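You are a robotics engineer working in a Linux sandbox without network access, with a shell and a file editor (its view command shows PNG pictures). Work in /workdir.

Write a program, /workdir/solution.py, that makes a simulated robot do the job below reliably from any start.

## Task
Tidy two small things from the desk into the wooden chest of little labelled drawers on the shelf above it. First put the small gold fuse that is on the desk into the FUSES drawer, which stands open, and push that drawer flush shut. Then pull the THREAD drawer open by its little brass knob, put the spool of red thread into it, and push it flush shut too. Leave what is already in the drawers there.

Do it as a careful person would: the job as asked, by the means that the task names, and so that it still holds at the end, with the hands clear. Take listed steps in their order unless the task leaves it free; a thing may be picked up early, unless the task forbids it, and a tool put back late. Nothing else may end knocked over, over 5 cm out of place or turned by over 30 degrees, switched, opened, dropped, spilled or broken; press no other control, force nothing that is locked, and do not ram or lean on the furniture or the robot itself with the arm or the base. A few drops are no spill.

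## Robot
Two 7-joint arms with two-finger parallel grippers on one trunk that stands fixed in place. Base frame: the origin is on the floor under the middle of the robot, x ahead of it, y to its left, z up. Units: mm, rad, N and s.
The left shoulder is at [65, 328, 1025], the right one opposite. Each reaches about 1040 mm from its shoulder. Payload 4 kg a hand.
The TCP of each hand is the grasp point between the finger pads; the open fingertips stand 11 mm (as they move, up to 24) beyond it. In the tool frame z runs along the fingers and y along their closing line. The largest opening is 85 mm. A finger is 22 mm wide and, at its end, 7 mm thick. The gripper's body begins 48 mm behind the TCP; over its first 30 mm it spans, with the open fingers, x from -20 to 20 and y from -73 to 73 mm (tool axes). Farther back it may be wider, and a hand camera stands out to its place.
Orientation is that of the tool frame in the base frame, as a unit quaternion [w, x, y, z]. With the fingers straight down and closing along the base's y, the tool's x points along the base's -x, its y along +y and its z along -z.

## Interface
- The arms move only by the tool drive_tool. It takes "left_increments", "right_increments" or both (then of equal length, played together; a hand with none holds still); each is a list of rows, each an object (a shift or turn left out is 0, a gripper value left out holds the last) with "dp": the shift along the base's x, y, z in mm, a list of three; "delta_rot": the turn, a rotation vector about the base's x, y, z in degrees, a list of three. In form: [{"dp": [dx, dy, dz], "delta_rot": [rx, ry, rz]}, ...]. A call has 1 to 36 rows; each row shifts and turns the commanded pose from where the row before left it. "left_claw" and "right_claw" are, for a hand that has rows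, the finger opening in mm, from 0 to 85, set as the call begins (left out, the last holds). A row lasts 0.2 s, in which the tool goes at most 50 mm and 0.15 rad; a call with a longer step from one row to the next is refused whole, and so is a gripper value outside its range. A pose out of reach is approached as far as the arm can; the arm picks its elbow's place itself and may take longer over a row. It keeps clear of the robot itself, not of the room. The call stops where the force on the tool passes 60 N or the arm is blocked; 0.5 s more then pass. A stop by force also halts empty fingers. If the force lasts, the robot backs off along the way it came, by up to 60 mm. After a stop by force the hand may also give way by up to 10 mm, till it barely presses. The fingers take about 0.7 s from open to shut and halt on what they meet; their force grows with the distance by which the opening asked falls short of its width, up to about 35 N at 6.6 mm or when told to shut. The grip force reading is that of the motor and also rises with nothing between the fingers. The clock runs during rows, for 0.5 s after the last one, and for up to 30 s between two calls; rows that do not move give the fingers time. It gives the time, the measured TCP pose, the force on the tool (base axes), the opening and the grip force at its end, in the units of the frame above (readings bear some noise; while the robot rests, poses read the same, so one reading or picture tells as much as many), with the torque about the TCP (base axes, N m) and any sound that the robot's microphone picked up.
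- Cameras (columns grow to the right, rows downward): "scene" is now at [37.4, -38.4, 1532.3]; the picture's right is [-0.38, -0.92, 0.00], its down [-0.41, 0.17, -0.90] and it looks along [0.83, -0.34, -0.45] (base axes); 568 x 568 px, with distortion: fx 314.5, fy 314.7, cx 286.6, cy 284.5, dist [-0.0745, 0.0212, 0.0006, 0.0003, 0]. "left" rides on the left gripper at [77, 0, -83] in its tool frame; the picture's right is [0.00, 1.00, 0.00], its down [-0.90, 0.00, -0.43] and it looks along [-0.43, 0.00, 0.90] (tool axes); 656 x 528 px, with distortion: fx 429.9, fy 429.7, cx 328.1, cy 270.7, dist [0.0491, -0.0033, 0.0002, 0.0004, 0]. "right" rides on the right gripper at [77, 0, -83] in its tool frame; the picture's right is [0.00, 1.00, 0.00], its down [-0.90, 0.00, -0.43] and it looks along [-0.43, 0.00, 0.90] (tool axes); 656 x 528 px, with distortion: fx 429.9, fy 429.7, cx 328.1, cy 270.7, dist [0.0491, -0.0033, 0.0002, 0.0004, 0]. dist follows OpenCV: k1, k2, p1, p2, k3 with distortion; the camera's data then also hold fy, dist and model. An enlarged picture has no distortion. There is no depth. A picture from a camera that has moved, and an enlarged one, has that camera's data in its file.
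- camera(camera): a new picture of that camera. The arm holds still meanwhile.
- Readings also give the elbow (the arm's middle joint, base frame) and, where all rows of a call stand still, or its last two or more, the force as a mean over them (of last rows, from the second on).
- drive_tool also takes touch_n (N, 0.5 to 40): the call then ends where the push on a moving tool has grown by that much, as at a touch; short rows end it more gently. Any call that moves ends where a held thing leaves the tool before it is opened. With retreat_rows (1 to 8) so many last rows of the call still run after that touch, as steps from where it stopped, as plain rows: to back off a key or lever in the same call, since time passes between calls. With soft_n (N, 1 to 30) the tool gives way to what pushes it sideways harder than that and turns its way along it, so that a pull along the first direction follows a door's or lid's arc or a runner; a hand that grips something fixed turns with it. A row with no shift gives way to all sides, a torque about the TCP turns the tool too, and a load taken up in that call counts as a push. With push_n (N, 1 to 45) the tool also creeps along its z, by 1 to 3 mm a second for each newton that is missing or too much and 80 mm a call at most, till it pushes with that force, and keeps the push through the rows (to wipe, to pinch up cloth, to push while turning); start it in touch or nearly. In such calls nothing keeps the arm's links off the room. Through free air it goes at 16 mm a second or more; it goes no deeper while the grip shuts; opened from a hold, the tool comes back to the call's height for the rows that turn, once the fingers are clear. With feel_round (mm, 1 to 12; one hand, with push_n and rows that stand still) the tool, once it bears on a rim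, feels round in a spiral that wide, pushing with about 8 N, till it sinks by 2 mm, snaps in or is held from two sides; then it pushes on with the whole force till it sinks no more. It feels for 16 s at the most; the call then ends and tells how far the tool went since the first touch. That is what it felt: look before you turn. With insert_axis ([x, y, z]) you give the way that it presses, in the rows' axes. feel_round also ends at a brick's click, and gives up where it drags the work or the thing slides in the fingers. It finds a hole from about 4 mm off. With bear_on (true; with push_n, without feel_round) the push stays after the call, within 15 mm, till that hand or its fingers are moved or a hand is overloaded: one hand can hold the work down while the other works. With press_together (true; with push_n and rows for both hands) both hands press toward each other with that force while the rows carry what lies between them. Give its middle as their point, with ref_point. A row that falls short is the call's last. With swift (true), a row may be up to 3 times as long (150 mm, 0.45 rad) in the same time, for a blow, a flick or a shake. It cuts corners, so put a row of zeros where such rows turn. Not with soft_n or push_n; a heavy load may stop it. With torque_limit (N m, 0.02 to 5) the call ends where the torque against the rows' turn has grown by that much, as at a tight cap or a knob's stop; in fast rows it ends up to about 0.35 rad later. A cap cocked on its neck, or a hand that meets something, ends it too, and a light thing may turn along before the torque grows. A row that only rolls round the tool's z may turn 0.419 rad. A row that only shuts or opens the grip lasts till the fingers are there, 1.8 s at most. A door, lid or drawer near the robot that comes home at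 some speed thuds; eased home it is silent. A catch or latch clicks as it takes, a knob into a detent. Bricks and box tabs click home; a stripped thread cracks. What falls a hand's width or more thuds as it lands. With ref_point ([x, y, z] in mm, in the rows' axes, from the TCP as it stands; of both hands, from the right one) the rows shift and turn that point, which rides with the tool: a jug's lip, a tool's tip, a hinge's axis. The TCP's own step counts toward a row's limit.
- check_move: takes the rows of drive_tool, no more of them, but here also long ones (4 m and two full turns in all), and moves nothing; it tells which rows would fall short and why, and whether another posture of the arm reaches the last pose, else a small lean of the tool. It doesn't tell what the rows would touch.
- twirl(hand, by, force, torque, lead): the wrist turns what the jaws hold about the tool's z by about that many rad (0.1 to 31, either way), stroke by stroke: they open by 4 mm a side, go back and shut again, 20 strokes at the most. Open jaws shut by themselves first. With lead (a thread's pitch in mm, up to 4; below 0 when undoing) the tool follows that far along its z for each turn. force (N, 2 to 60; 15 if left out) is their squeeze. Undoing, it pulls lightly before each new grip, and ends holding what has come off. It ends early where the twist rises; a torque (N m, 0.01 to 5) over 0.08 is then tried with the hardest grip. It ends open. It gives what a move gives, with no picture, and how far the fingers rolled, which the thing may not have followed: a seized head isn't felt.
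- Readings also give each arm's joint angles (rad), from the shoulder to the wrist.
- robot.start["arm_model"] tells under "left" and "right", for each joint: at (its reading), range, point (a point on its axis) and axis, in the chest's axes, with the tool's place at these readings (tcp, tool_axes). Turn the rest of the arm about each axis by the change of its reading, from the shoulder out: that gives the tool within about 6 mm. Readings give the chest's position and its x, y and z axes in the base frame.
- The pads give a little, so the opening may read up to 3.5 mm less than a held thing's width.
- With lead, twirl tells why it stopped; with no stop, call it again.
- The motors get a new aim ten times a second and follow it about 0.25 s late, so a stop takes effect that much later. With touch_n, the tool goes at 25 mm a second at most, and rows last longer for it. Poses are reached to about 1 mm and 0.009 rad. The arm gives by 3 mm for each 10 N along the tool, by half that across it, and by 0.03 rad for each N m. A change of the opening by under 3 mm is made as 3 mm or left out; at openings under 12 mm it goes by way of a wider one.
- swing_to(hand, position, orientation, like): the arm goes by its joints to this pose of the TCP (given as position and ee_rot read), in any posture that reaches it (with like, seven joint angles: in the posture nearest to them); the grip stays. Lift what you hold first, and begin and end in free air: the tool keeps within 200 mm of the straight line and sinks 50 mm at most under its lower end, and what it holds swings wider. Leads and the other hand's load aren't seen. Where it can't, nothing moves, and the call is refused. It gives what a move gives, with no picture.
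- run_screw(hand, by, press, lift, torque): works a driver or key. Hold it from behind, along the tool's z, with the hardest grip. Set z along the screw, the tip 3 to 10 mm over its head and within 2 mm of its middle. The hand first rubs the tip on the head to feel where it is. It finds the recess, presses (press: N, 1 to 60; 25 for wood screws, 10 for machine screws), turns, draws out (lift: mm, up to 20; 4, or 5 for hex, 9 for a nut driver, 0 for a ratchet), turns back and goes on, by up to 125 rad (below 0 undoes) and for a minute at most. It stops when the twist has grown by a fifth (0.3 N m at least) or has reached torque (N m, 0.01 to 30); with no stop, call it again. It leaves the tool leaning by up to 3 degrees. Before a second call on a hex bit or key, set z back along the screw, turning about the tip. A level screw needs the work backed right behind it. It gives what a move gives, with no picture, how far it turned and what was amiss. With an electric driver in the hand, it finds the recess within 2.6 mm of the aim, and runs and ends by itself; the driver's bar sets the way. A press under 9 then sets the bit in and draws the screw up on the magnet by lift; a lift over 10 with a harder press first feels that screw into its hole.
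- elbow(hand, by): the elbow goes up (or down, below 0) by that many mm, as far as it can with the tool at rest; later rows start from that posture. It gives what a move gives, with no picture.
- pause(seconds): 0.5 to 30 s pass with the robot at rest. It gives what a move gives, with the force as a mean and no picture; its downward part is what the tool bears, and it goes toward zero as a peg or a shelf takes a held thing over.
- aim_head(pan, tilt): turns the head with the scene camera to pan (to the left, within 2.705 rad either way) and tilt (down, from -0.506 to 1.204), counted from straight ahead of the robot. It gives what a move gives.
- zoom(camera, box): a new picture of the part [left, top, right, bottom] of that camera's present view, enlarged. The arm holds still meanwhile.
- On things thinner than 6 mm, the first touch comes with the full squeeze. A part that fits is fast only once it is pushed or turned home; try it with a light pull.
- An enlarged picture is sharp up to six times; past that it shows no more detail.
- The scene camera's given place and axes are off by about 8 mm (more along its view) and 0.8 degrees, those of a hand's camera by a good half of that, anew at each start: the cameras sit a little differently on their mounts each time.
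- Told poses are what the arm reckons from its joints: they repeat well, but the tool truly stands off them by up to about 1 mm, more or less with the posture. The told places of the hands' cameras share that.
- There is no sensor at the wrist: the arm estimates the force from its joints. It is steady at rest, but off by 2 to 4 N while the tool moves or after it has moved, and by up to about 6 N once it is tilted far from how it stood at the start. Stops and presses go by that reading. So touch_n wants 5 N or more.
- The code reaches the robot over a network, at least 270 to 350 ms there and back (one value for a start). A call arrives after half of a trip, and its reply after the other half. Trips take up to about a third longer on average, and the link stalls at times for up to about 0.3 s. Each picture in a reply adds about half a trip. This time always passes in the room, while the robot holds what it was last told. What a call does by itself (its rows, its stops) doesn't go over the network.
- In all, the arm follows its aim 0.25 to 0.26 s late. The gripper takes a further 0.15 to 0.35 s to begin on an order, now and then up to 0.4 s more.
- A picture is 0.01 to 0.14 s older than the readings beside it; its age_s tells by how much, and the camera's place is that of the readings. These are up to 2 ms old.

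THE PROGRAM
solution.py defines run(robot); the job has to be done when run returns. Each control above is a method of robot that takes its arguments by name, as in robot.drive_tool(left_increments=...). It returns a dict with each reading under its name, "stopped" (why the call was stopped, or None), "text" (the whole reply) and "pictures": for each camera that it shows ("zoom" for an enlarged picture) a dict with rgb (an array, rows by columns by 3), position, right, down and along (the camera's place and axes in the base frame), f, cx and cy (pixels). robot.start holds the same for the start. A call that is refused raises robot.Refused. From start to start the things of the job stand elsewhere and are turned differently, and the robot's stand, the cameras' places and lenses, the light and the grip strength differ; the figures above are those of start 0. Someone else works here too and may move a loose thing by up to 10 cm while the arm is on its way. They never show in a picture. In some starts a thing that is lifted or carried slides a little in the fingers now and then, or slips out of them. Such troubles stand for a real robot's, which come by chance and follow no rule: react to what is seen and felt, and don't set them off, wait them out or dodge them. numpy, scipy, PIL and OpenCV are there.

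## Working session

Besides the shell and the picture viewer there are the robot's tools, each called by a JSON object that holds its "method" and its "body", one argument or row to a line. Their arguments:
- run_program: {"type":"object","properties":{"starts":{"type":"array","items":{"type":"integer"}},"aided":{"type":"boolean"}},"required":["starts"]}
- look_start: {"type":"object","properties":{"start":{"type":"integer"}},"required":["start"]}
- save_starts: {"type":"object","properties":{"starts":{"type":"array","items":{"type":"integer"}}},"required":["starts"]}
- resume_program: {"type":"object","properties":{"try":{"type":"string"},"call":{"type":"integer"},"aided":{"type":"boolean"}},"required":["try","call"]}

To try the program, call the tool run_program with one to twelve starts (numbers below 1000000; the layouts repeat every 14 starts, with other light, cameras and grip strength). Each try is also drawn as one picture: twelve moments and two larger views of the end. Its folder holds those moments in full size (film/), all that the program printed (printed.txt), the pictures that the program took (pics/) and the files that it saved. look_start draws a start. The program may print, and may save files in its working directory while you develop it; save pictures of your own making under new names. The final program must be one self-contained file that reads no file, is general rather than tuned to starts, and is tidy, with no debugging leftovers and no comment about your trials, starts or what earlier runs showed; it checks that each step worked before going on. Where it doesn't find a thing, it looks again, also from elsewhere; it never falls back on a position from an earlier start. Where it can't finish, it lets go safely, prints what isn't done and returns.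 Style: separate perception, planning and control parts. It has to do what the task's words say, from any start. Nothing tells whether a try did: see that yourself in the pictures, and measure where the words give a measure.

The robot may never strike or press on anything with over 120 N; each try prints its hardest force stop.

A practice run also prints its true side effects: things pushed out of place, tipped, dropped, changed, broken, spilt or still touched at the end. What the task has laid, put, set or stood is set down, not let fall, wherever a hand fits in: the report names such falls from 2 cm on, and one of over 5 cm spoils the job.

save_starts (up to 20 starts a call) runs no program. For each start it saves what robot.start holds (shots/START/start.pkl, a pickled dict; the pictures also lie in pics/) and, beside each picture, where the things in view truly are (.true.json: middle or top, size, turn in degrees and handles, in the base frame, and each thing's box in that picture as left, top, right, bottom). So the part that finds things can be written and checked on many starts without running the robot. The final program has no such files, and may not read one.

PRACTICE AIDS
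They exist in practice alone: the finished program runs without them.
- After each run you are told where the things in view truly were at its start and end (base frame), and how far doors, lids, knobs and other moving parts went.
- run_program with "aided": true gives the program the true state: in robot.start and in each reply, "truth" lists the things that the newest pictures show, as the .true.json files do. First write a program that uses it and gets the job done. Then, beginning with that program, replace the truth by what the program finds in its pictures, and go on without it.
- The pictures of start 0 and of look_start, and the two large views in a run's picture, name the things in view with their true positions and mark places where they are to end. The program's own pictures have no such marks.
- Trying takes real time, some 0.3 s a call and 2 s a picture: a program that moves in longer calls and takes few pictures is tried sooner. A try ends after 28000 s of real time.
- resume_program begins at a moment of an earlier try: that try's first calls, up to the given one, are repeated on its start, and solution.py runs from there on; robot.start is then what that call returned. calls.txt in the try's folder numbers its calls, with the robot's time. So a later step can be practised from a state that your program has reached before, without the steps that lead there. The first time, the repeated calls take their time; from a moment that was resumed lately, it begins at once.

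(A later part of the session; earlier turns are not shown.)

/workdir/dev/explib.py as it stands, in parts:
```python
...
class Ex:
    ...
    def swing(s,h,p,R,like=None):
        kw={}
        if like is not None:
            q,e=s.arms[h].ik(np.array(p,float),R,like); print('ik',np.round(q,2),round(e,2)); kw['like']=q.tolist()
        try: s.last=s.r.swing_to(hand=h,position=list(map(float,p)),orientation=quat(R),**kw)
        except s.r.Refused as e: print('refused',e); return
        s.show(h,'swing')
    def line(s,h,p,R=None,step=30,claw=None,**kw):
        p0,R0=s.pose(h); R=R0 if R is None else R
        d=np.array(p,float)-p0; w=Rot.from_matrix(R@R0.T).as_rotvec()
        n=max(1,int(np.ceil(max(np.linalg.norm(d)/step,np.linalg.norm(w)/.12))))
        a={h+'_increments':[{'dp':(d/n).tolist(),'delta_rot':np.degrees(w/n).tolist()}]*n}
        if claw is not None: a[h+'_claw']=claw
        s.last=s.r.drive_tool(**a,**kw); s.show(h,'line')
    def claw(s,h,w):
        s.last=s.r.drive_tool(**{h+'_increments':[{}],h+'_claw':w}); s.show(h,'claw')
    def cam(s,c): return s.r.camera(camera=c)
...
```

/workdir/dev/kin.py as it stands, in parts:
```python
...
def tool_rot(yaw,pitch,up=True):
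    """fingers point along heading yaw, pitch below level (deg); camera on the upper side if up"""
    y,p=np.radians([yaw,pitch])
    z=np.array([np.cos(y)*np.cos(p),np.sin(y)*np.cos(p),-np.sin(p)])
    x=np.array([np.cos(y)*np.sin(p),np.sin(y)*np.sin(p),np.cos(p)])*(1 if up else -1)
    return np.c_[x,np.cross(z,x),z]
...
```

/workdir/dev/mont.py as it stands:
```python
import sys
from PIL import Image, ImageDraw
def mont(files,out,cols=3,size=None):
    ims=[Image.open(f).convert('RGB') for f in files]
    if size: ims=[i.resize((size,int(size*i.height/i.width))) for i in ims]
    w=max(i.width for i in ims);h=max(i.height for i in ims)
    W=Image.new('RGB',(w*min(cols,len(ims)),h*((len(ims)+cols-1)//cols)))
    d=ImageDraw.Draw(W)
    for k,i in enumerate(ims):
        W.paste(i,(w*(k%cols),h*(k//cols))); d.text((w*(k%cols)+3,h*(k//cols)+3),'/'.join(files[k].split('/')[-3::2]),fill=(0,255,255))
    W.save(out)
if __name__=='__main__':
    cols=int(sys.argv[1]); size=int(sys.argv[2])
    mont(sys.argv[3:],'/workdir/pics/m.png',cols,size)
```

View /workdir/pics/m.png

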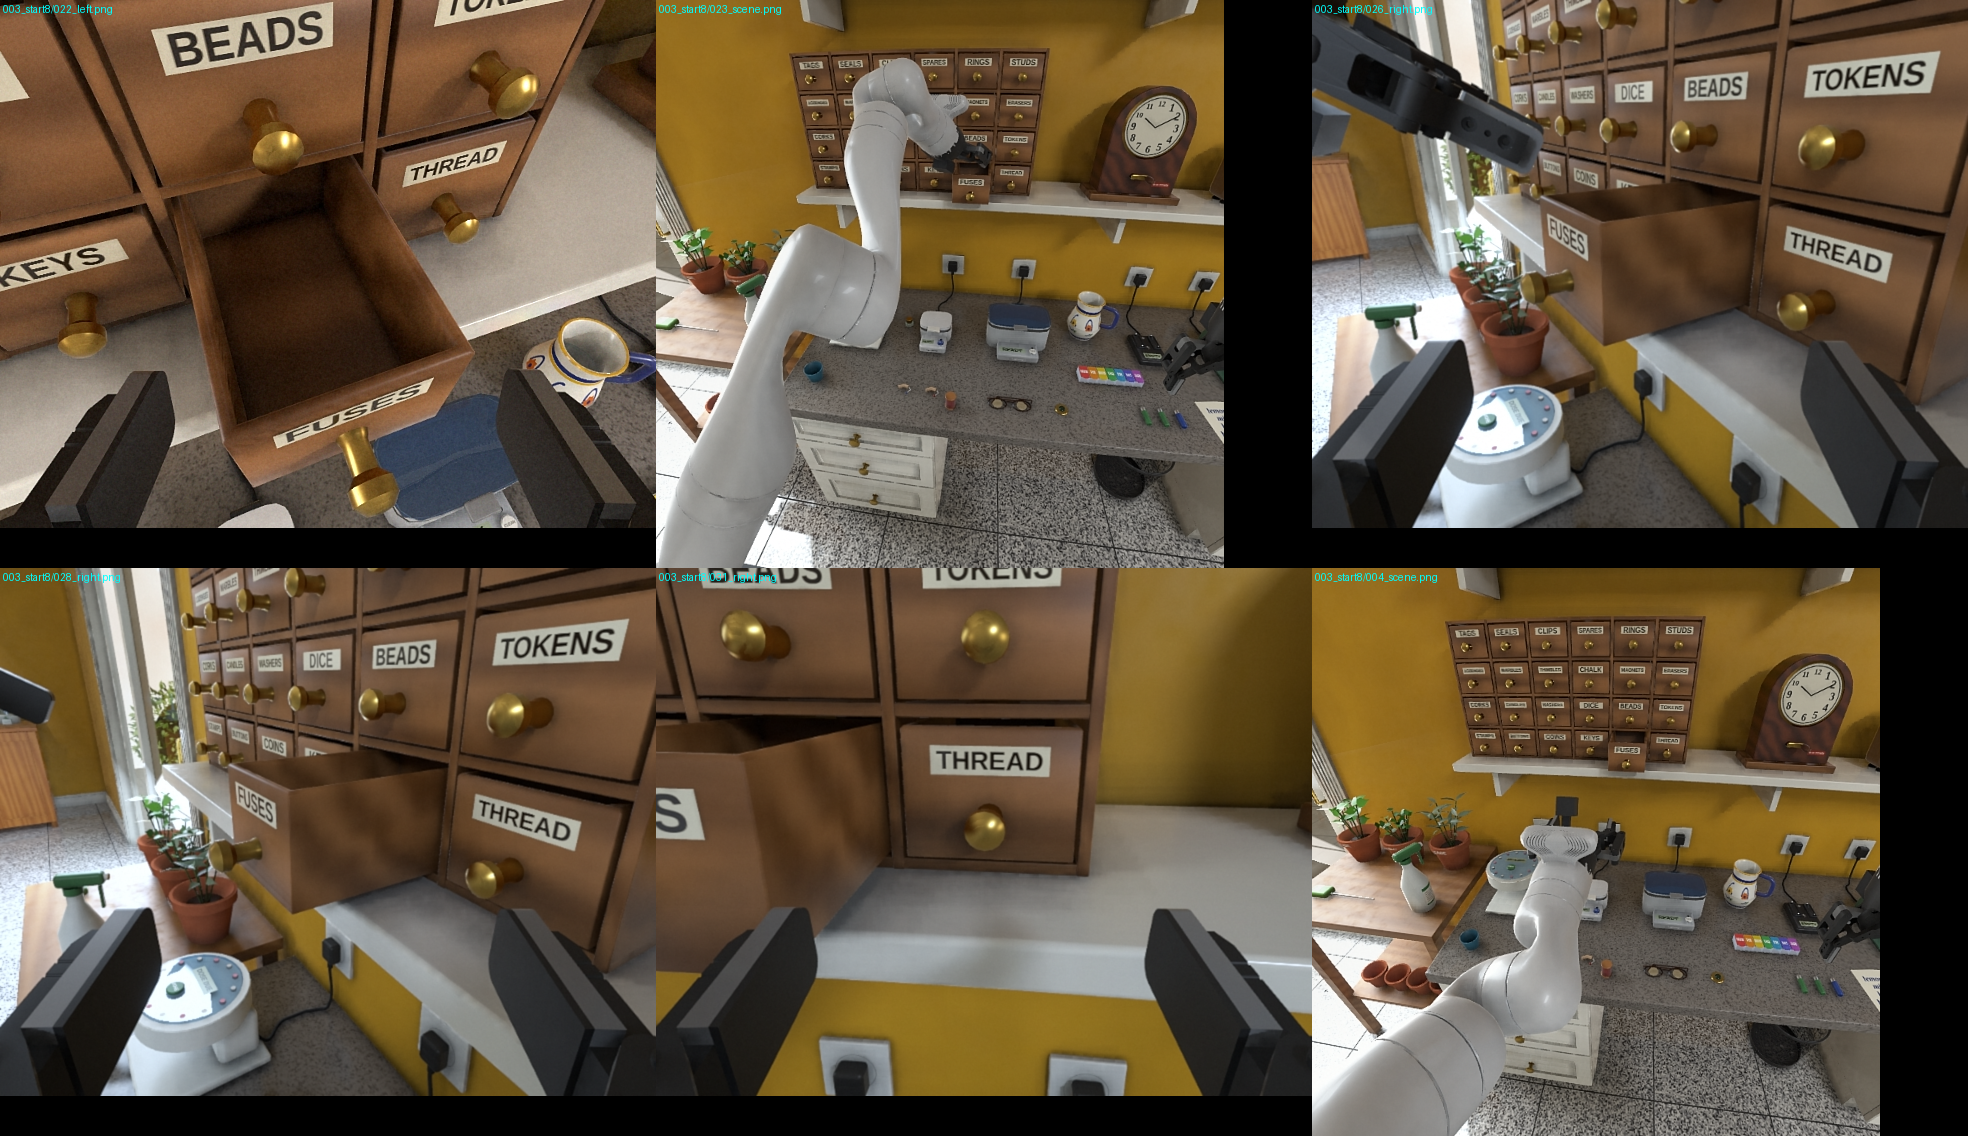

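```bash
cd /workdir; cat > dev/cam.py <<'E'
import json,numpy as np,cv2
from PIL import Image
def load(f):
    d=json.load(open(f.replace('.png','.json'))); d={k:(np.array(v) if isinstance(v,list) else v) for k,v in d.items()}
    d['rgb']=np.array(Image.open(f).convert('RGB')); return d
def KD(p): return np.array([[p['f'],0,p['cx']],[0,p.get('fy',p['f']),p['cy']],[0,0,1.]]),np.array(p.get('dist',np.zeros(5)),float)
def axes(p): return np.array([p['right'],p['down'],p['along']])
def proj(p,X):
    K,D=KD(p); X=(np.reshape(X,(-1,3))-p['position'])@axes(p).T
    return cv2.projectPoints(X,np.zeros(3),np.zeros(3),K,D)[0][:,0]
def rays(p,uv):
    K,D=KD(p); n=cv2.undistortPoints(np.array(uv,float).reshape(-1,1,2),K,D)[:,0]
    r=np.c_[n,np.ones(len(n))]@axes(p); return r/np.linalg.norm(r,axis=1)[:,None]
E
cd dev; python3 -c "
from cam import *
for f,box in [('031_right',(200,0,480,330)),('028_right',(190,150,650,400)),('022_left',(150,130,500,528))]:
    im=Image.open('../runs/003_start8/pics/'+f+'.png').crop(box); s=3
    a=np.array(im.resize((im.width*s,im.height*s),Image.BICUBIC))
    for x in range((box[0]//20+1)*20,box[2],20):
        X=int((x-box[0]+.5)*s); cv2.line(a,(X,0),(X,8),(0,255,255)); cv2.putText(a,str(x),(X-12,20),0,.4,(0,255,255))
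    for y in range((box[1]//20+1)*20,box[3],20):
        Y=int((y-box[1]+.5)*s); cv2.line(a,(0,Y),(8,Y),(0,255,255)); cv2.putText(a,str(y),(10,Y+4),0,.4,(0,255,255))
    Image.fromarray(a).save('../pics/c_'+f+'.png')
"
```

```text
(no output)
```

View /workdir/pics/c_031_right.png

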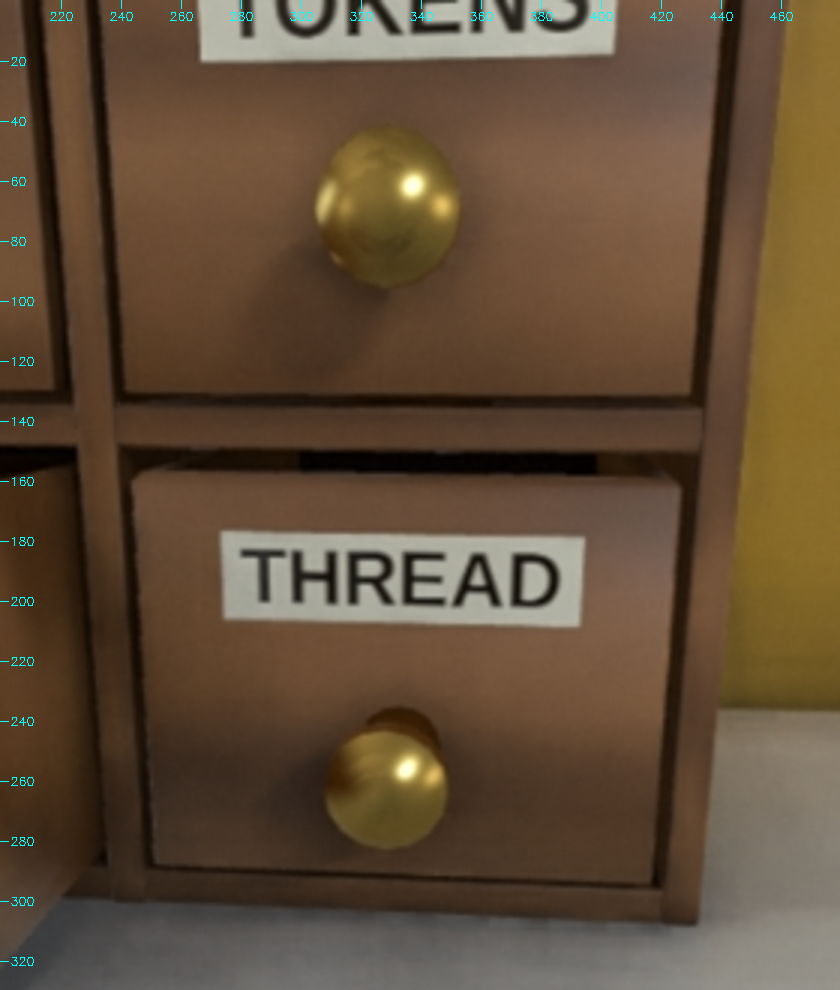

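View /workdir/pics/c_028_right.png

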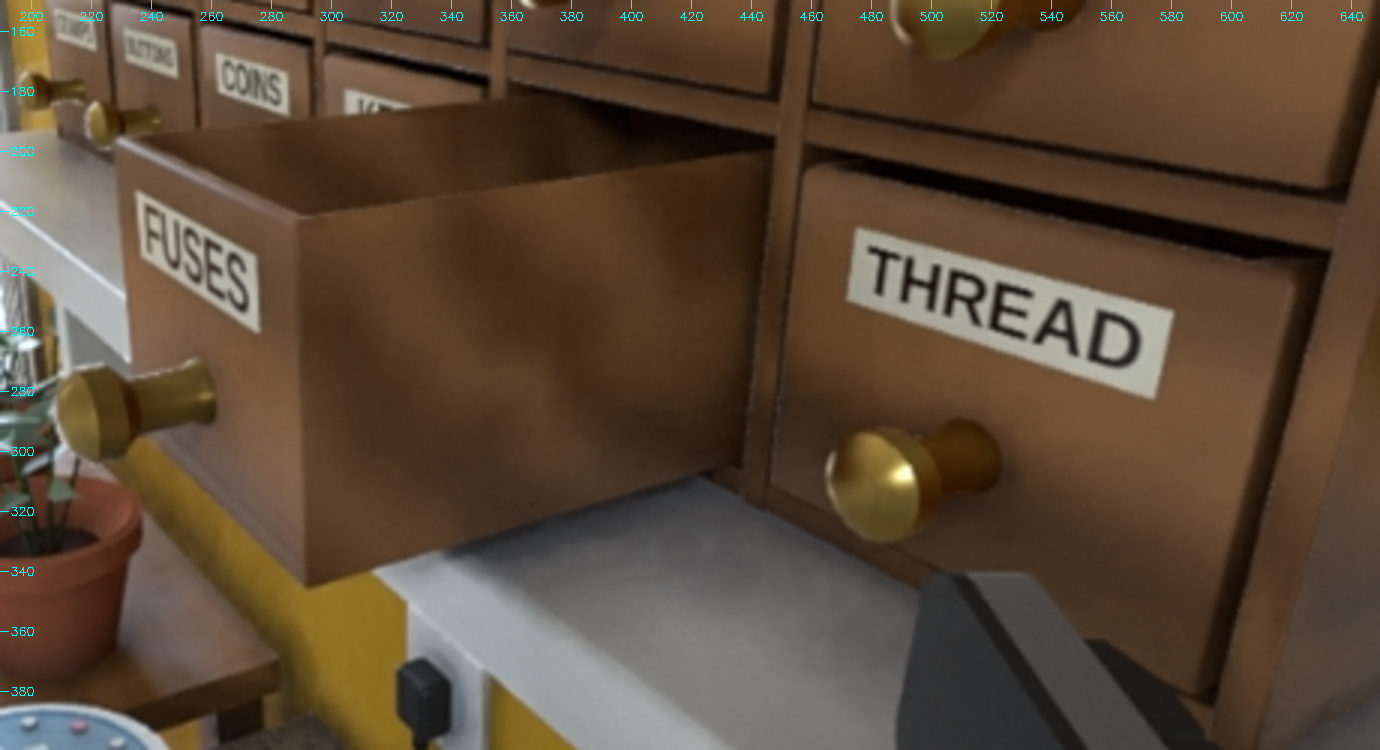

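View /workdir/pics/c_022_left.png

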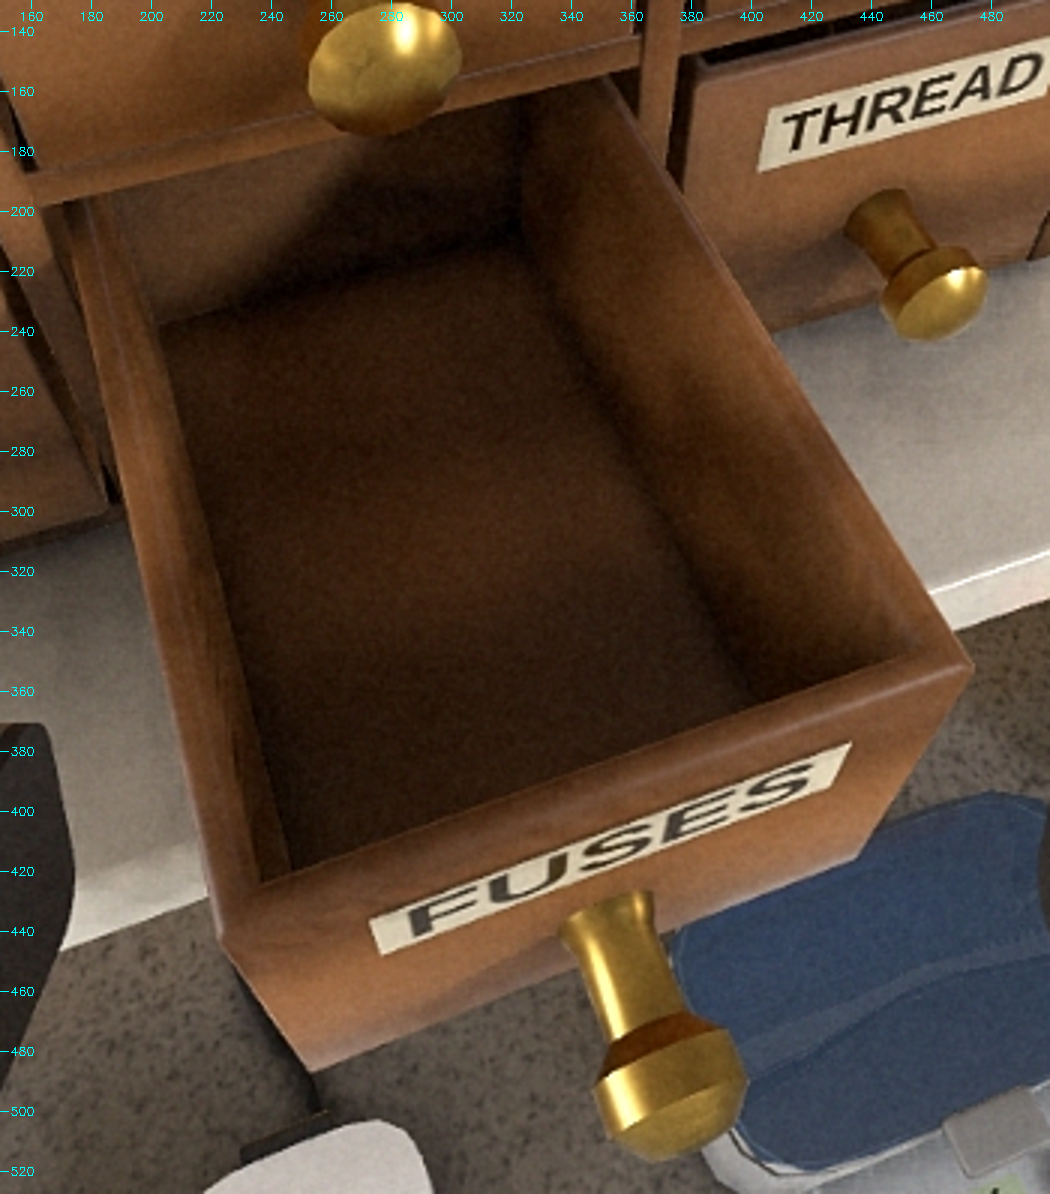

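```bash
cd /workdir/dev; cat > ba.py <<'E'
from cam import *
from scipy.optimize import least_squares
from scipy.spatial.transform import Rotation as Rot
names=['xf','hw','zt','zb','lw','lt','lb','kx','ft','st','back','dx']
x0=dict(xf=930,hw=46,zt=1305,zb=1235,lw=31,lt=1297,lb=1281,kx=904.5,ft=8,st=4,back=146,dx=0)
def model(P):
    M={}
    for n,(y,dz,o) in dict(T=(-61,0,0),F=(44,0,110),K=(-61,85,0),B=(44,85,0)).items():
        x=P['xf']-o
        for c,(s,t) in dict(TL=(1,1),TR=(-1,1),BR=(-1,0),BL=(1,0)).items():
            M[n+'l'+c]=[x,y+s*P['lw'],dz+(P['lt'] if t else P['lb'])]
            M[n+'f'+c]=[x,y+s*P['hw'],dz+(P['zt'] if t else P['zb'])]
        M[n+'k']=[P['kx']-o,y,1259+dz]
    x=P['xf']-110
    M['iL']=[x+P['ft'],44+P['hw']-P['st'],P['zt']];M['iR']=[x+P['ft'],44-P['hw']+P['st'],P['zt']]
    M['bL']=[x+P['back'],44+P['hw']-P['st'],1239];M['bR']=[x+P['back'],44-P['hw']+P['st'],1239]
    return M
O={'031_right':((200,0),dict(TlTL=(221,531),TlTR=(585,537),TlBR=(580,627),TlBL=(224,619),KlBL=(201,62),KlBR=(614,55),TfTL=(133,480),TfTR=(681,486),TfBR=(652,884),TfBL=(153,866),KfBL=(124,393),KfBR=(692,396),Tk=(386,789),Kk=(387,207))),
'028_right':((190,150),dict(FfTL=(116,142),FfTR=(299,219),FfBR=(307,587),FlTL=(136,190),FlTR=(257,257),FlBR=(260,333),FlBL=(140,261),TlTL=(856,228),TlTR=(1173,310),TlBR=(1154,398),TlBL=(846,300),TfTL=(805,172),TfBL=(770,484),TfBR=(1198,693),Fk=(97,412),Tk=(884,484))),
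'022_left':((150,130),dict(FfTL=(219,938),FfTR=(974,667),FfBR=(857,856),FfBL=(313,1072),FlTL=(369,921),FlTR=(852,742),FlBR=(838,781),FlBL=(382,955),iL=(262,882),iR=(915,650),bL=(160,325),bR=(520,235),TlTL=(767,110),TlBL=(759,171),Fk=(672,1087),Tk=(933,293),Bk=(385,68)))}
C={f:load('../runs/003_start8/pics/'+f+'.png') for f in O}
def corr(p,c):
    q=dict(p);A=axes(p);q['position']=p['position']+A.T@c[:3]
    A=Rot.from_rotvec(np.radians(c[3:])).as_matrix()@A;q['right'],q['down'],q['along']=A;return q
def res(x,v=False):
    P=dict(zip(names,x));M=model(P);r=[]
    for f,(o,pts) in O.items():
        p=corr(C[f],x[len(names):][:6] if 'right' in f else x[len(names):][6:])
        for k,uv in pts.items():
            e=proj(p,M[k])[0]-(np.array(uv)/3+o-.5);r+=list(e)
            if v: print(f,k,e.round(1))
    c=x[len(names):]
    return np.r_[r,c/np.tile([3,3,3,.3,.3,.3],2),(P['kx']-904.5)/.5,P['dx']]
s=least_squares(res,np.r_[[x0[n] for n in names],np.zeros(12)])
res(s.x,1);print(dict(zip(names,s.x.round(1))),s.x[len(names):].round(2))
c=s.x[len(names):];P=dict(zip(names,s.x))
def onplane(f,uv,ax,val):
    p=corr(C[f],c[:6] if 'right' in f else c[6:]);r=rays(p,np.array(uv)/3+O[f][0]-.5)[0]
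    return (p['position']+r*(val-p['position'][ax])/r[ax]).round(1)
print('chest BR',onplane('031_right',(698,924),0,P['xf']),'rail',onplane('031_right',(400,408),0,P['xf']),onplane('031_right',(400,450),0,P['xf']),'post',onplane('031_right',(78,470),0,P['xf']),onplane('031_right',(120,470),0,P['xf']))
print('knob dia',onplane('031_right',(325,789),0,904.5),onplane('031_right',(447,789),0,904.5))
print('knob tip',onplane('028_right',(57,415),1,44),'head back',onplane('028_right',(140,405),1,44),'base',onplane('028_right',(200,392),1,44))
print('shelf edge',onplane('028_right',(375,570),2,1228),onplane('028_right',(640,700),2,1228),onplane('022_left',(935,592),2,1228))
E
python3 ba.py
```

```text
031_right TlTL [ 0.2 -0.2]
031_right TlTR [ 0.4 -1. ]
031_right TlBR [ 0.5 -1.4]
031_right TlBL [ 0.5 -0.7]
031_right KlBL [-0.5  0.3]
031_right KlBR [-0.5 -0.7]
031_right TfTL [-0.3 -1.3]
031_right TfTR [ 0.4 -2.1]
031_right TfBR [ 0.1 -1.2]
031_right TfBL [ 1.6 -1. ]
031_right KfBL [ 0.7 -0.2]
031_right KfBR [-1.  -1.2]
031_right Tk [ 0.8 -1.9]
031_right Kk [0.4 0.6]
028_right FfTL [-1.3 -0.2]
028_right FfTR [-1.5  4. ]
028_right FfBR [0.2 2. ]
028_right FlTL [0.9 0.9]
028_right FlTR [0.7 0.9]
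028_right FlBR [0.9 1.3]
028_right FlBL [ 1.4 -1. ]
028_right TlTL [-0. -0.]
028_right TlTR [0.4 1. ]
028_right TlBR [0.3 1. ]
028_right TlBL [0.3 0.1]
028_right TfTL [-1.  -0.8]
028_right TfBL [-0.5 -0.2]
028_right TfBR [-2.6  1.2]
028_right Fk [0.1 1.7]
028_right Tk [-1.4  0.5]
022_left FfTL [0.9 2. ]
022_left FfTR [1.3 0.6]
022_left FfBR [0.7 0.6]
022_left FfBL [-0.3  0.3]
022_left FlTL [-0.3 -1.7]
022_left FlTR [-0.1 -1.4]
022_left FlBR [-2.8  0.4]
022_left FlBL [-0.6 -1.3]
022_left iL [ 0.6 -0.1]
022_left iR [ 0.6 -0.4]
022_left bL [0.4 0.4]
022_left bR [ 0.2 -0.7]
022_left TlTL [0.2 0.4]
022_left TlBL [-1.1  1. ]
022_left Fk [ 0.2 -0. ]
022_left Tk [1.  1.8]
022_left Bk [-0.9 -1.1]
{'xf': np.float64(928.3), 'hw': np.float64(46.4), 'zt': np.float64(1305.4), 'zb': np.float64(1234.0), 'lw': np.float64(31.3), 'lt': np.float64(1296.5), 'lb': np.float64(1281.5), 'kx': np.float64(904.9), 'ft': np.float64(4.8), 'st': np.float64(5.6), 'back': np.float64(150.3), 'dx': np.float64(-0.0)} [ 0.48  4.39  6.39 -0.09  0.04 -0.03 -1.11 -4.68  4.17  0.44 -0.01 -0.31]
chest BR [ 928.3 -116.3 1225.6] rail [ 928.3  -60.7 1316.7] [ 928.3  -60.7 1310. ] post [ 928.3   -5.2 1306.3] [ 928.3  -12.6 1306.4]
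knob dia [ 904.5  -50.5 1257.8] [ 904.5  -70.6 1258.4]
knob tip [ 786.8   44.  1261.3] head back [ 804.    44.  1259.7] base [ 817.3   44.  1259.7]
shelf edge [ 838.7    7.4 1228. ] [ 855.8  -55.6 1228. ] [ 859.9  -43.2 1228. ]
```

```bash
cd /workdir; cat > dev/main.py <<'E'
def run(robot):
    e=Ex(robot)
    e.swing('left',[400,300,1150],tool_rot(0,60),like=[0,0,0,1.6,0,1,0])
    e.swing('right',[400,-300,1150],tool_rot(0,60),like=[0,0,0,1.6,0,1,0])
    e.cam('scene')
    e.line('left',[480,-20,1400],tool_rot(-70,0),claw=28)
    robot.aim_head(pan=0.15,tilt=0.22)
    e.cam('scene')
    robot.zoom(camera='scene',box=[150,150,430,430])
    R2=tool_rot(-70,0)@Rot.from_euler('z',90,degrees=True).as_matrix()
    e.line('left',[480,-20,1400],R2)
    robot.zoom(camera='scene',box=[150,150,430,430])
    e.claw('left',45)
    robot.zoom(camera='scene',box=[150,150,430,430])
    e.claw('left',85)
    robot.zoom(camera='scene',box=[150,150,430,430])
    e.line('left',[500,250,1200],tool_rot(0,50))
    e.line('left',[600,200,900],tool_rot(-10,50)); e.cam('left');e.cam('scene')
    e.line('left',[600,100,900],tool_rot(-50,50)); e.cam('left');e.cam('scene')
    e.line('left',[600,100,900],tool_rot(20,50)); e.cam('left');e.cam('scene')
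    e.line('left',[700,200,1000],tool_rot(0,65)); e.cam('left');e.cam('scene')
    e.line('left',[700,100,1000],tool_rot(0,65)); e.cam('left')
    e.line('left',[800,200,950],tool_rot(0,55)); e.cam('left')
    e.line('left',[800,0,950],tool_rot(0,55)); e.cam('left')
E
cat dev/kin.py dev/explib.py dev/main.py > solution.py
```

```text
(no output)
```

{"method": "run_program", "body": {
  "starts": [8]
}}

```text
start 8: the program ran to its end; ended at 63 s after 32 calls; force stops 0; side effects: none; picture: runs/004_start8/film.png
truly, at the start (base frame, mm): plug fuse middle [872.0, 242.0, 774.0], turned 72.0 degrees; fuses drawer middle [894.0, 44.0, 1261.0], slid to 110.0 (shut 0.0, open 115.0); thread drawer middle [1004.0, -61.0, 1261.0], slid to 0.0 (shut 0.0, open 115.0); thread spool middle [558.0, 60.0, 782.0], turned -124.0 degrees; brooch middle [580.0, -240.0, 766.0], turned -90.0 degrees; rechargeable battery middle [580.0, -463.0, 766.0], turned -90.0 degrees; pill cup middle [600.0, 470.0, 780.0], turned -90.0 degrees
truly, at the end (base frame, mm): plug fuse middle [872.0, 242.0, 774.0], turned 72.0 degrees; fuses drawer middle [894.0, 44.0, 1261.0], slid to 110.0 (shut 0.0, open 115.0); thread drawer middle [1004.0, -61.0, 1261.0], slid to 0.0 (shut 0.0, open 115.0); thread spool middle [558.0, 60.0, 782.0], turned -124.0 degrees; ultrasonic cleaner lid middle [848.0, -130.0, 862.0], turned to -0.0 degrees (shut 0.0, open 105.0); hearing aid dryer lid middle [835.0, 140.0, 821.0], turned to -0.0 degrees (shut 0.0, open 105.0); hearing aid dryer dry key middle [763.0, 116.0, 791.0], slid to -0.0 (shut 0.0, open 4.0); ultrasonic cleaner middle [823.0, -130.0, 807.0], turned -90.0 degrees; hearing aid dryer middle [813.0, 140.0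, 787.0], turned -90.0 degrees; ultrasonic cleaner clean key middle [758.0, -176.0, 793.0], slid to -0.0 (shut 0.0, open 4.0); right hearing aid middle [596.0, 121.0, 765.0], turned -90.0 degrees; hearing aid dryer cord middle [1007.0, 127.0, 781.0]; reading glasses middle [580.0, -100.0, 769.0], turned -90.0 degrees; hearing aid dryer plug middle [1088.0, 110.0, 890.0], turned -90.0 degrees; ultrasonic cleaner cord middle [1018.0, -144.0, 782.0]; ultrasonic cleaner plug middle [1088.0, -160.0, 890.0], turned -90.0 degrees
truly, parts that move: fuses drawer slides from 0 (shut) to 115 (open) mm: 110 at the start, 110 to 110 on the way, 110 at the end; thread drawer slides from 0 (shut) to 115 (open) mm: 0 at the start, 0 to 0 on the way, 0 at the end; hearing aid dryer dry key slides from 0 (shut) to 4 (open) mm: -0 at the start, -0 to -0 on the way, -0 at the end; hearing aid dryer lid turns from 0 (shut) to 105 (open) degrees: -0 at the start, -0 to -0 on the way, -0 at the end; dose key slides from 0 (shut) to 4 (open) mm: -0 at the start, -0 to -0 on the way, -0 at the end; desk left top drawer slides from 0 (shut) to 368 (open) mm: 0 at the start, 0 to 0 on the way, 0 at the end; ultrasonic cleaner lid turns from 0 (shut) to 105 (open) degrees: -0 at the start, -0 to -0 on the way, -0 at the end; ultrasonic cleaner clean key slides from 0 (shut) to 4 (open) mm: -0 at the start, -0 to -0 on the way, -0 at the end
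ik [ 0.04 -0.31 -0.07  1.9   0.04  1.03 -0.12] 0.0
swing 8.4 None [399.6, 300.0, 1150.0] q [0.005, -0.304, -0.094, 1.897, 0.028, 1.03, -0.108] F [1.6, 0.7, -1.4] op 85.1 0.1 el [-66.0, 336.1, 1425.8] []
ik [ 0.04 -0.31 -0.07  1.9   0.04  1.03 -0.12] 0.0
swing 16.4 None [400.2, -299.7, 1150.0] q [0.023, -0.302, -0.087, 1.895, 0.038, 1.03, -0.122] F [0.5, -2.1, -1.2] op 85.1 0.0 el [-65.8, -337.9, 1425.9] []
line 20.9 None [479.3, -19.7, 1400.7] q [1.449, -0.021, 1.269, 1.726, -1.641, 1.047, 1.745] F [2.1, 6.4, -4.3] op 28.0 0.1 el [69.0, 334.0, 1445.8] []
line 29.5 None [479.8, -19.3, 1398.9] q [2.211, -0.731, 1.131, 1.723, -0.082, 0.225, 2.3] F [4.3, 5.1, -5.0] op 28.0 0.1 el [233.2, 545.9, 1342.0] []
claw 31.4 None [479.9, -19.3, 1398.9] q [2.211, -0.73, 1.133, 1.723, -0.084, 0.225, 2.299] F [4.4, 5.2, -5.0] op 45.1 0.0 el [232.2, 546.0, 1342.1] []
claw 33.5 None [479.9, -19.3, 1398.9] q [2.211, -0.73, 1.133, 1.723, -0.084, 0.225, 2.299] F [4.4, 5.1, -5.1] op 85.1 0.1 el [232.2, 546.0, 1342.1] []
line 39.6 None [500.5, 249.3, 1200.0] q [0.871, -0.175, 0.44, 1.74, -2.723, -0.937, 2.592] F [1.6, 2.4, -0.4] op 85.1 0.0 el [19.1, 387.9, 1440.0] []
line 42.7 None [599.6, 199.3, 899.1] q [0.511, 0.471, 0.321, 2.117, -2.567, 0.145, 2.442] F [2.5, 0.4, -3.1] op 85.1 0.0 el [231.0, 241.1, 1398.8] []
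line 46.0 None [600.3, 101.2, 900.3] q [-0.445, 0.815, -1.004, 1.892, -1.984, -0.255, 2.775] F [1.8, 3.2, -0.8] op 85.1 0.0 el [329.0, 467.9, 1316.8] []
line 50.1 None [600.5, 99.5, 900.0] q [1.11, 0.689, 0.637, 1.78, -2.667, -0.419, 1.724] F [4.4, 0.1, -0.6] op 85.1 0.0 el [185.8, 90.9, 1347.1] []
line 53.7 None [700.0, 199.3, 999.5] q [0.017, 0.607, -0.41, 1.312, -2.674, -0.88, 2.602] F [2.3, 2.1, -0.7] op 85.1 0.0 el [297.7, 332.2, 1372.0] []
line 56.9 None [700.2, 101.8, 1001.1] q [0.195, 0.695, -0.454, 1.164, -2.552, -1.004, 2.405] F [2.1, 1.2, -0.6] op 85.1 0.1 el [323.1, 283.9, 1350.1] []
line 60.0 None [800.0, 198.3, 950.2] q [0.04, 0.796, -0.382, 1.218, -2.44, -0.653, 2.449] F [2.4, 0.5, -2.0] op 85.1 0.0 el [358.8, 323.8, 1321.0] []
line 62.6 None [800.1, 1.6, 949.2] q [0.422, 0.979, -0.305, 0.812, -2.433, -0.922, 2.304] F [2.3, 3.0, -0.7] op 85.1 0.0 el [380.0, 191.9, 1261.1] []
```

```bash
cd /workdir; ls runs/004_start8/pics/*.png | tr '\n' ' '; python3 dev/mont.py 3 0 $(ls runs/004_start8/pics/*.png | sed -n 4,9p); cp pics/m.png pics/m1.png;  python3 dev/mont.py 3 0 $(ls runs/004_start8/pics/*left.png | sed -n 2,7p)
```

```text
runs/004_start8/pics/000_left.png runs/004_start8/pics/000_right.png runs/004_start8/pics/000_scene.png runs/004_start8/pics/005_scene.png runs/004_start8/pics/009_scene.png runs/004_start8/pics/010_zoom.png runs/004_start8/pics/013_zoom.png runs/004_start8/pics/015_zoom.png runs/004_start8/pics/017_zoom.png runs/004_start8/pics/021_left.png runs/004_start8/pics/022_scene.png runs/004_start8/pics/024_left.png runs/004_start8/pics/025_scene.png runs/004_start8/pics/027_left.png runs/004_start8/pics/028_scene.png runs/004_start8/pics/030_left.png runs/004_start8/pics/031_scene.png runs/004_start8/pics/033_left.png runs/004_start8/pics/036_left.png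 runs/004_start8/pics/038_left.png 
```

View /workdir/pics/m1.png

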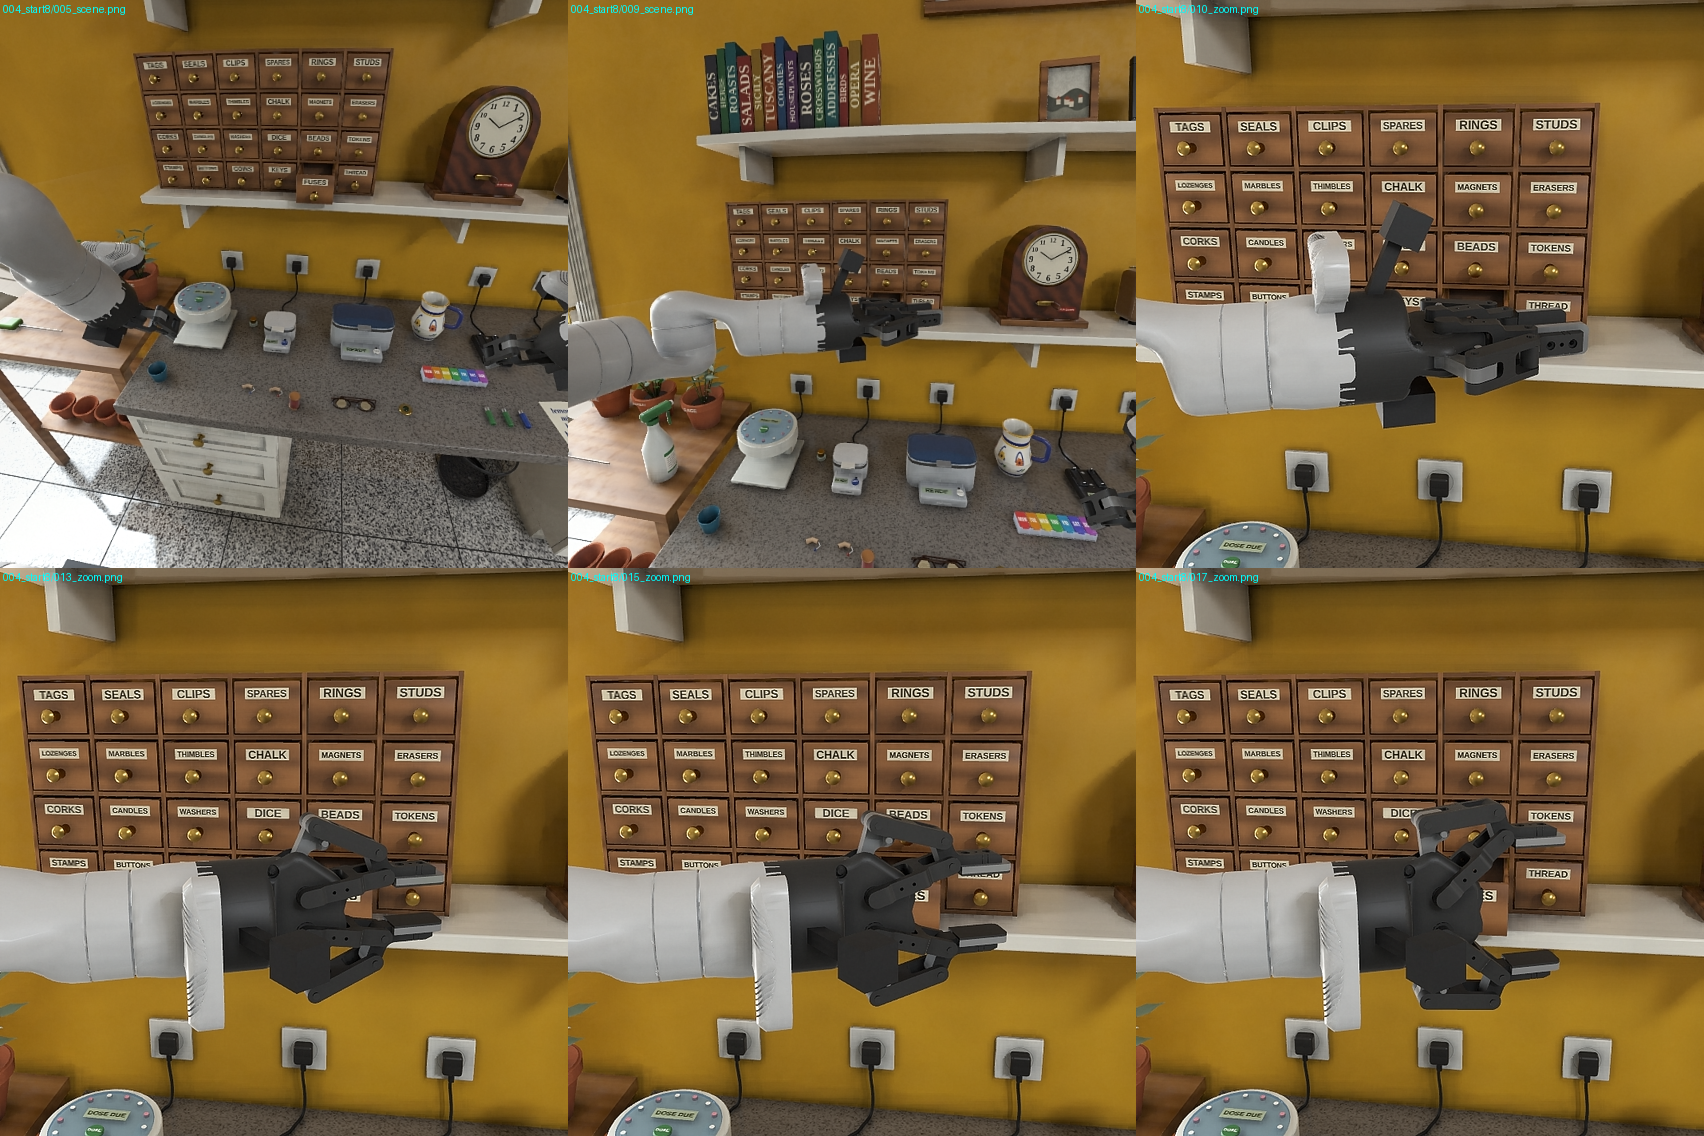

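View /workdir/pics/m.png

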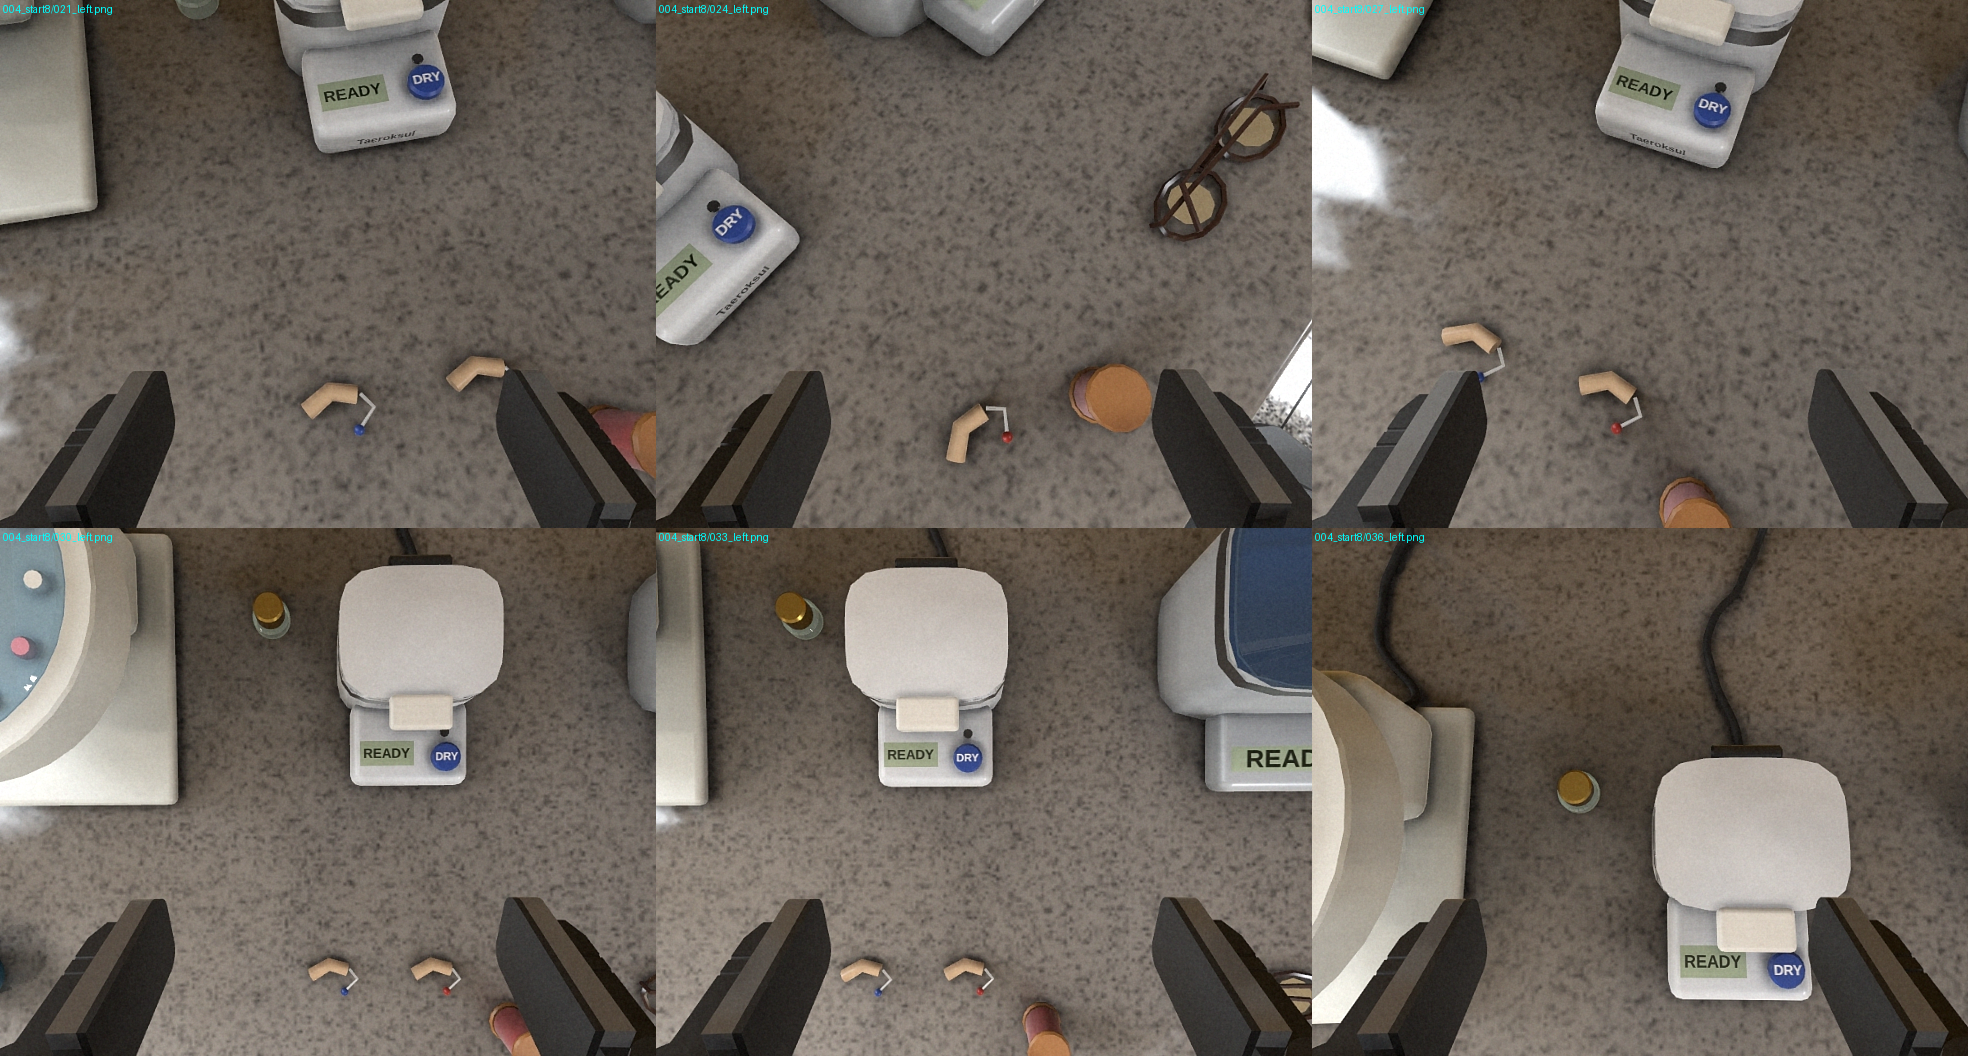

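```bash
cd /workdir/dev; cat > t1.py <<'E'
from cam import *; from kin import *
def draw(f,Rt,ax,out):
    p=load('../runs/004_start8/pics/'+f); s=3
    a=cv2.resize(p['rgb'],None,fx=s,fy=s,interpolation=cv2.INTER_CUBIC)
    T=np.array([479.6,-19.5,1400.]); 
    def P(x,z):
        v=np.zeros(3);v[ax]=x;v[2]=z
        return tuple(((proj(p,T+Rt@v)[0]+.5)*s).astype(int))
    o=a.copy()
    for z in range(-240,41,20):
        cv2.line(o,P(-100,z),P(120,z),(0,255,255),1); cv2.putText(a,str(z),P(-100,z),0,.6,(0,255,255),2)
    for x in range(-100,121,20):
        cv2.line(o,P(x,-240),P(x,40),(0,255,255),1); cv2.putText(a,str(x),P(x,42),0,.6,(0,255,255),2)
    a=cv2.addWeighted(a,.6,o,.4,0)
    a=(255*(a/255)**.7).astype(np.uint8)
    Image.fromarray(a[480:1500,100:1600]).save(out)
R=tool_rot(-70,0)
draw('010_zoom.png',R,0,'../pics/g1.png')
draw('013_zoom.png',R@Rot.from_euler('z',90,degrees=True).as_matrix(),1,'../pics/g2.png')
E
python3 t1.py
```

```text
(no output)
```

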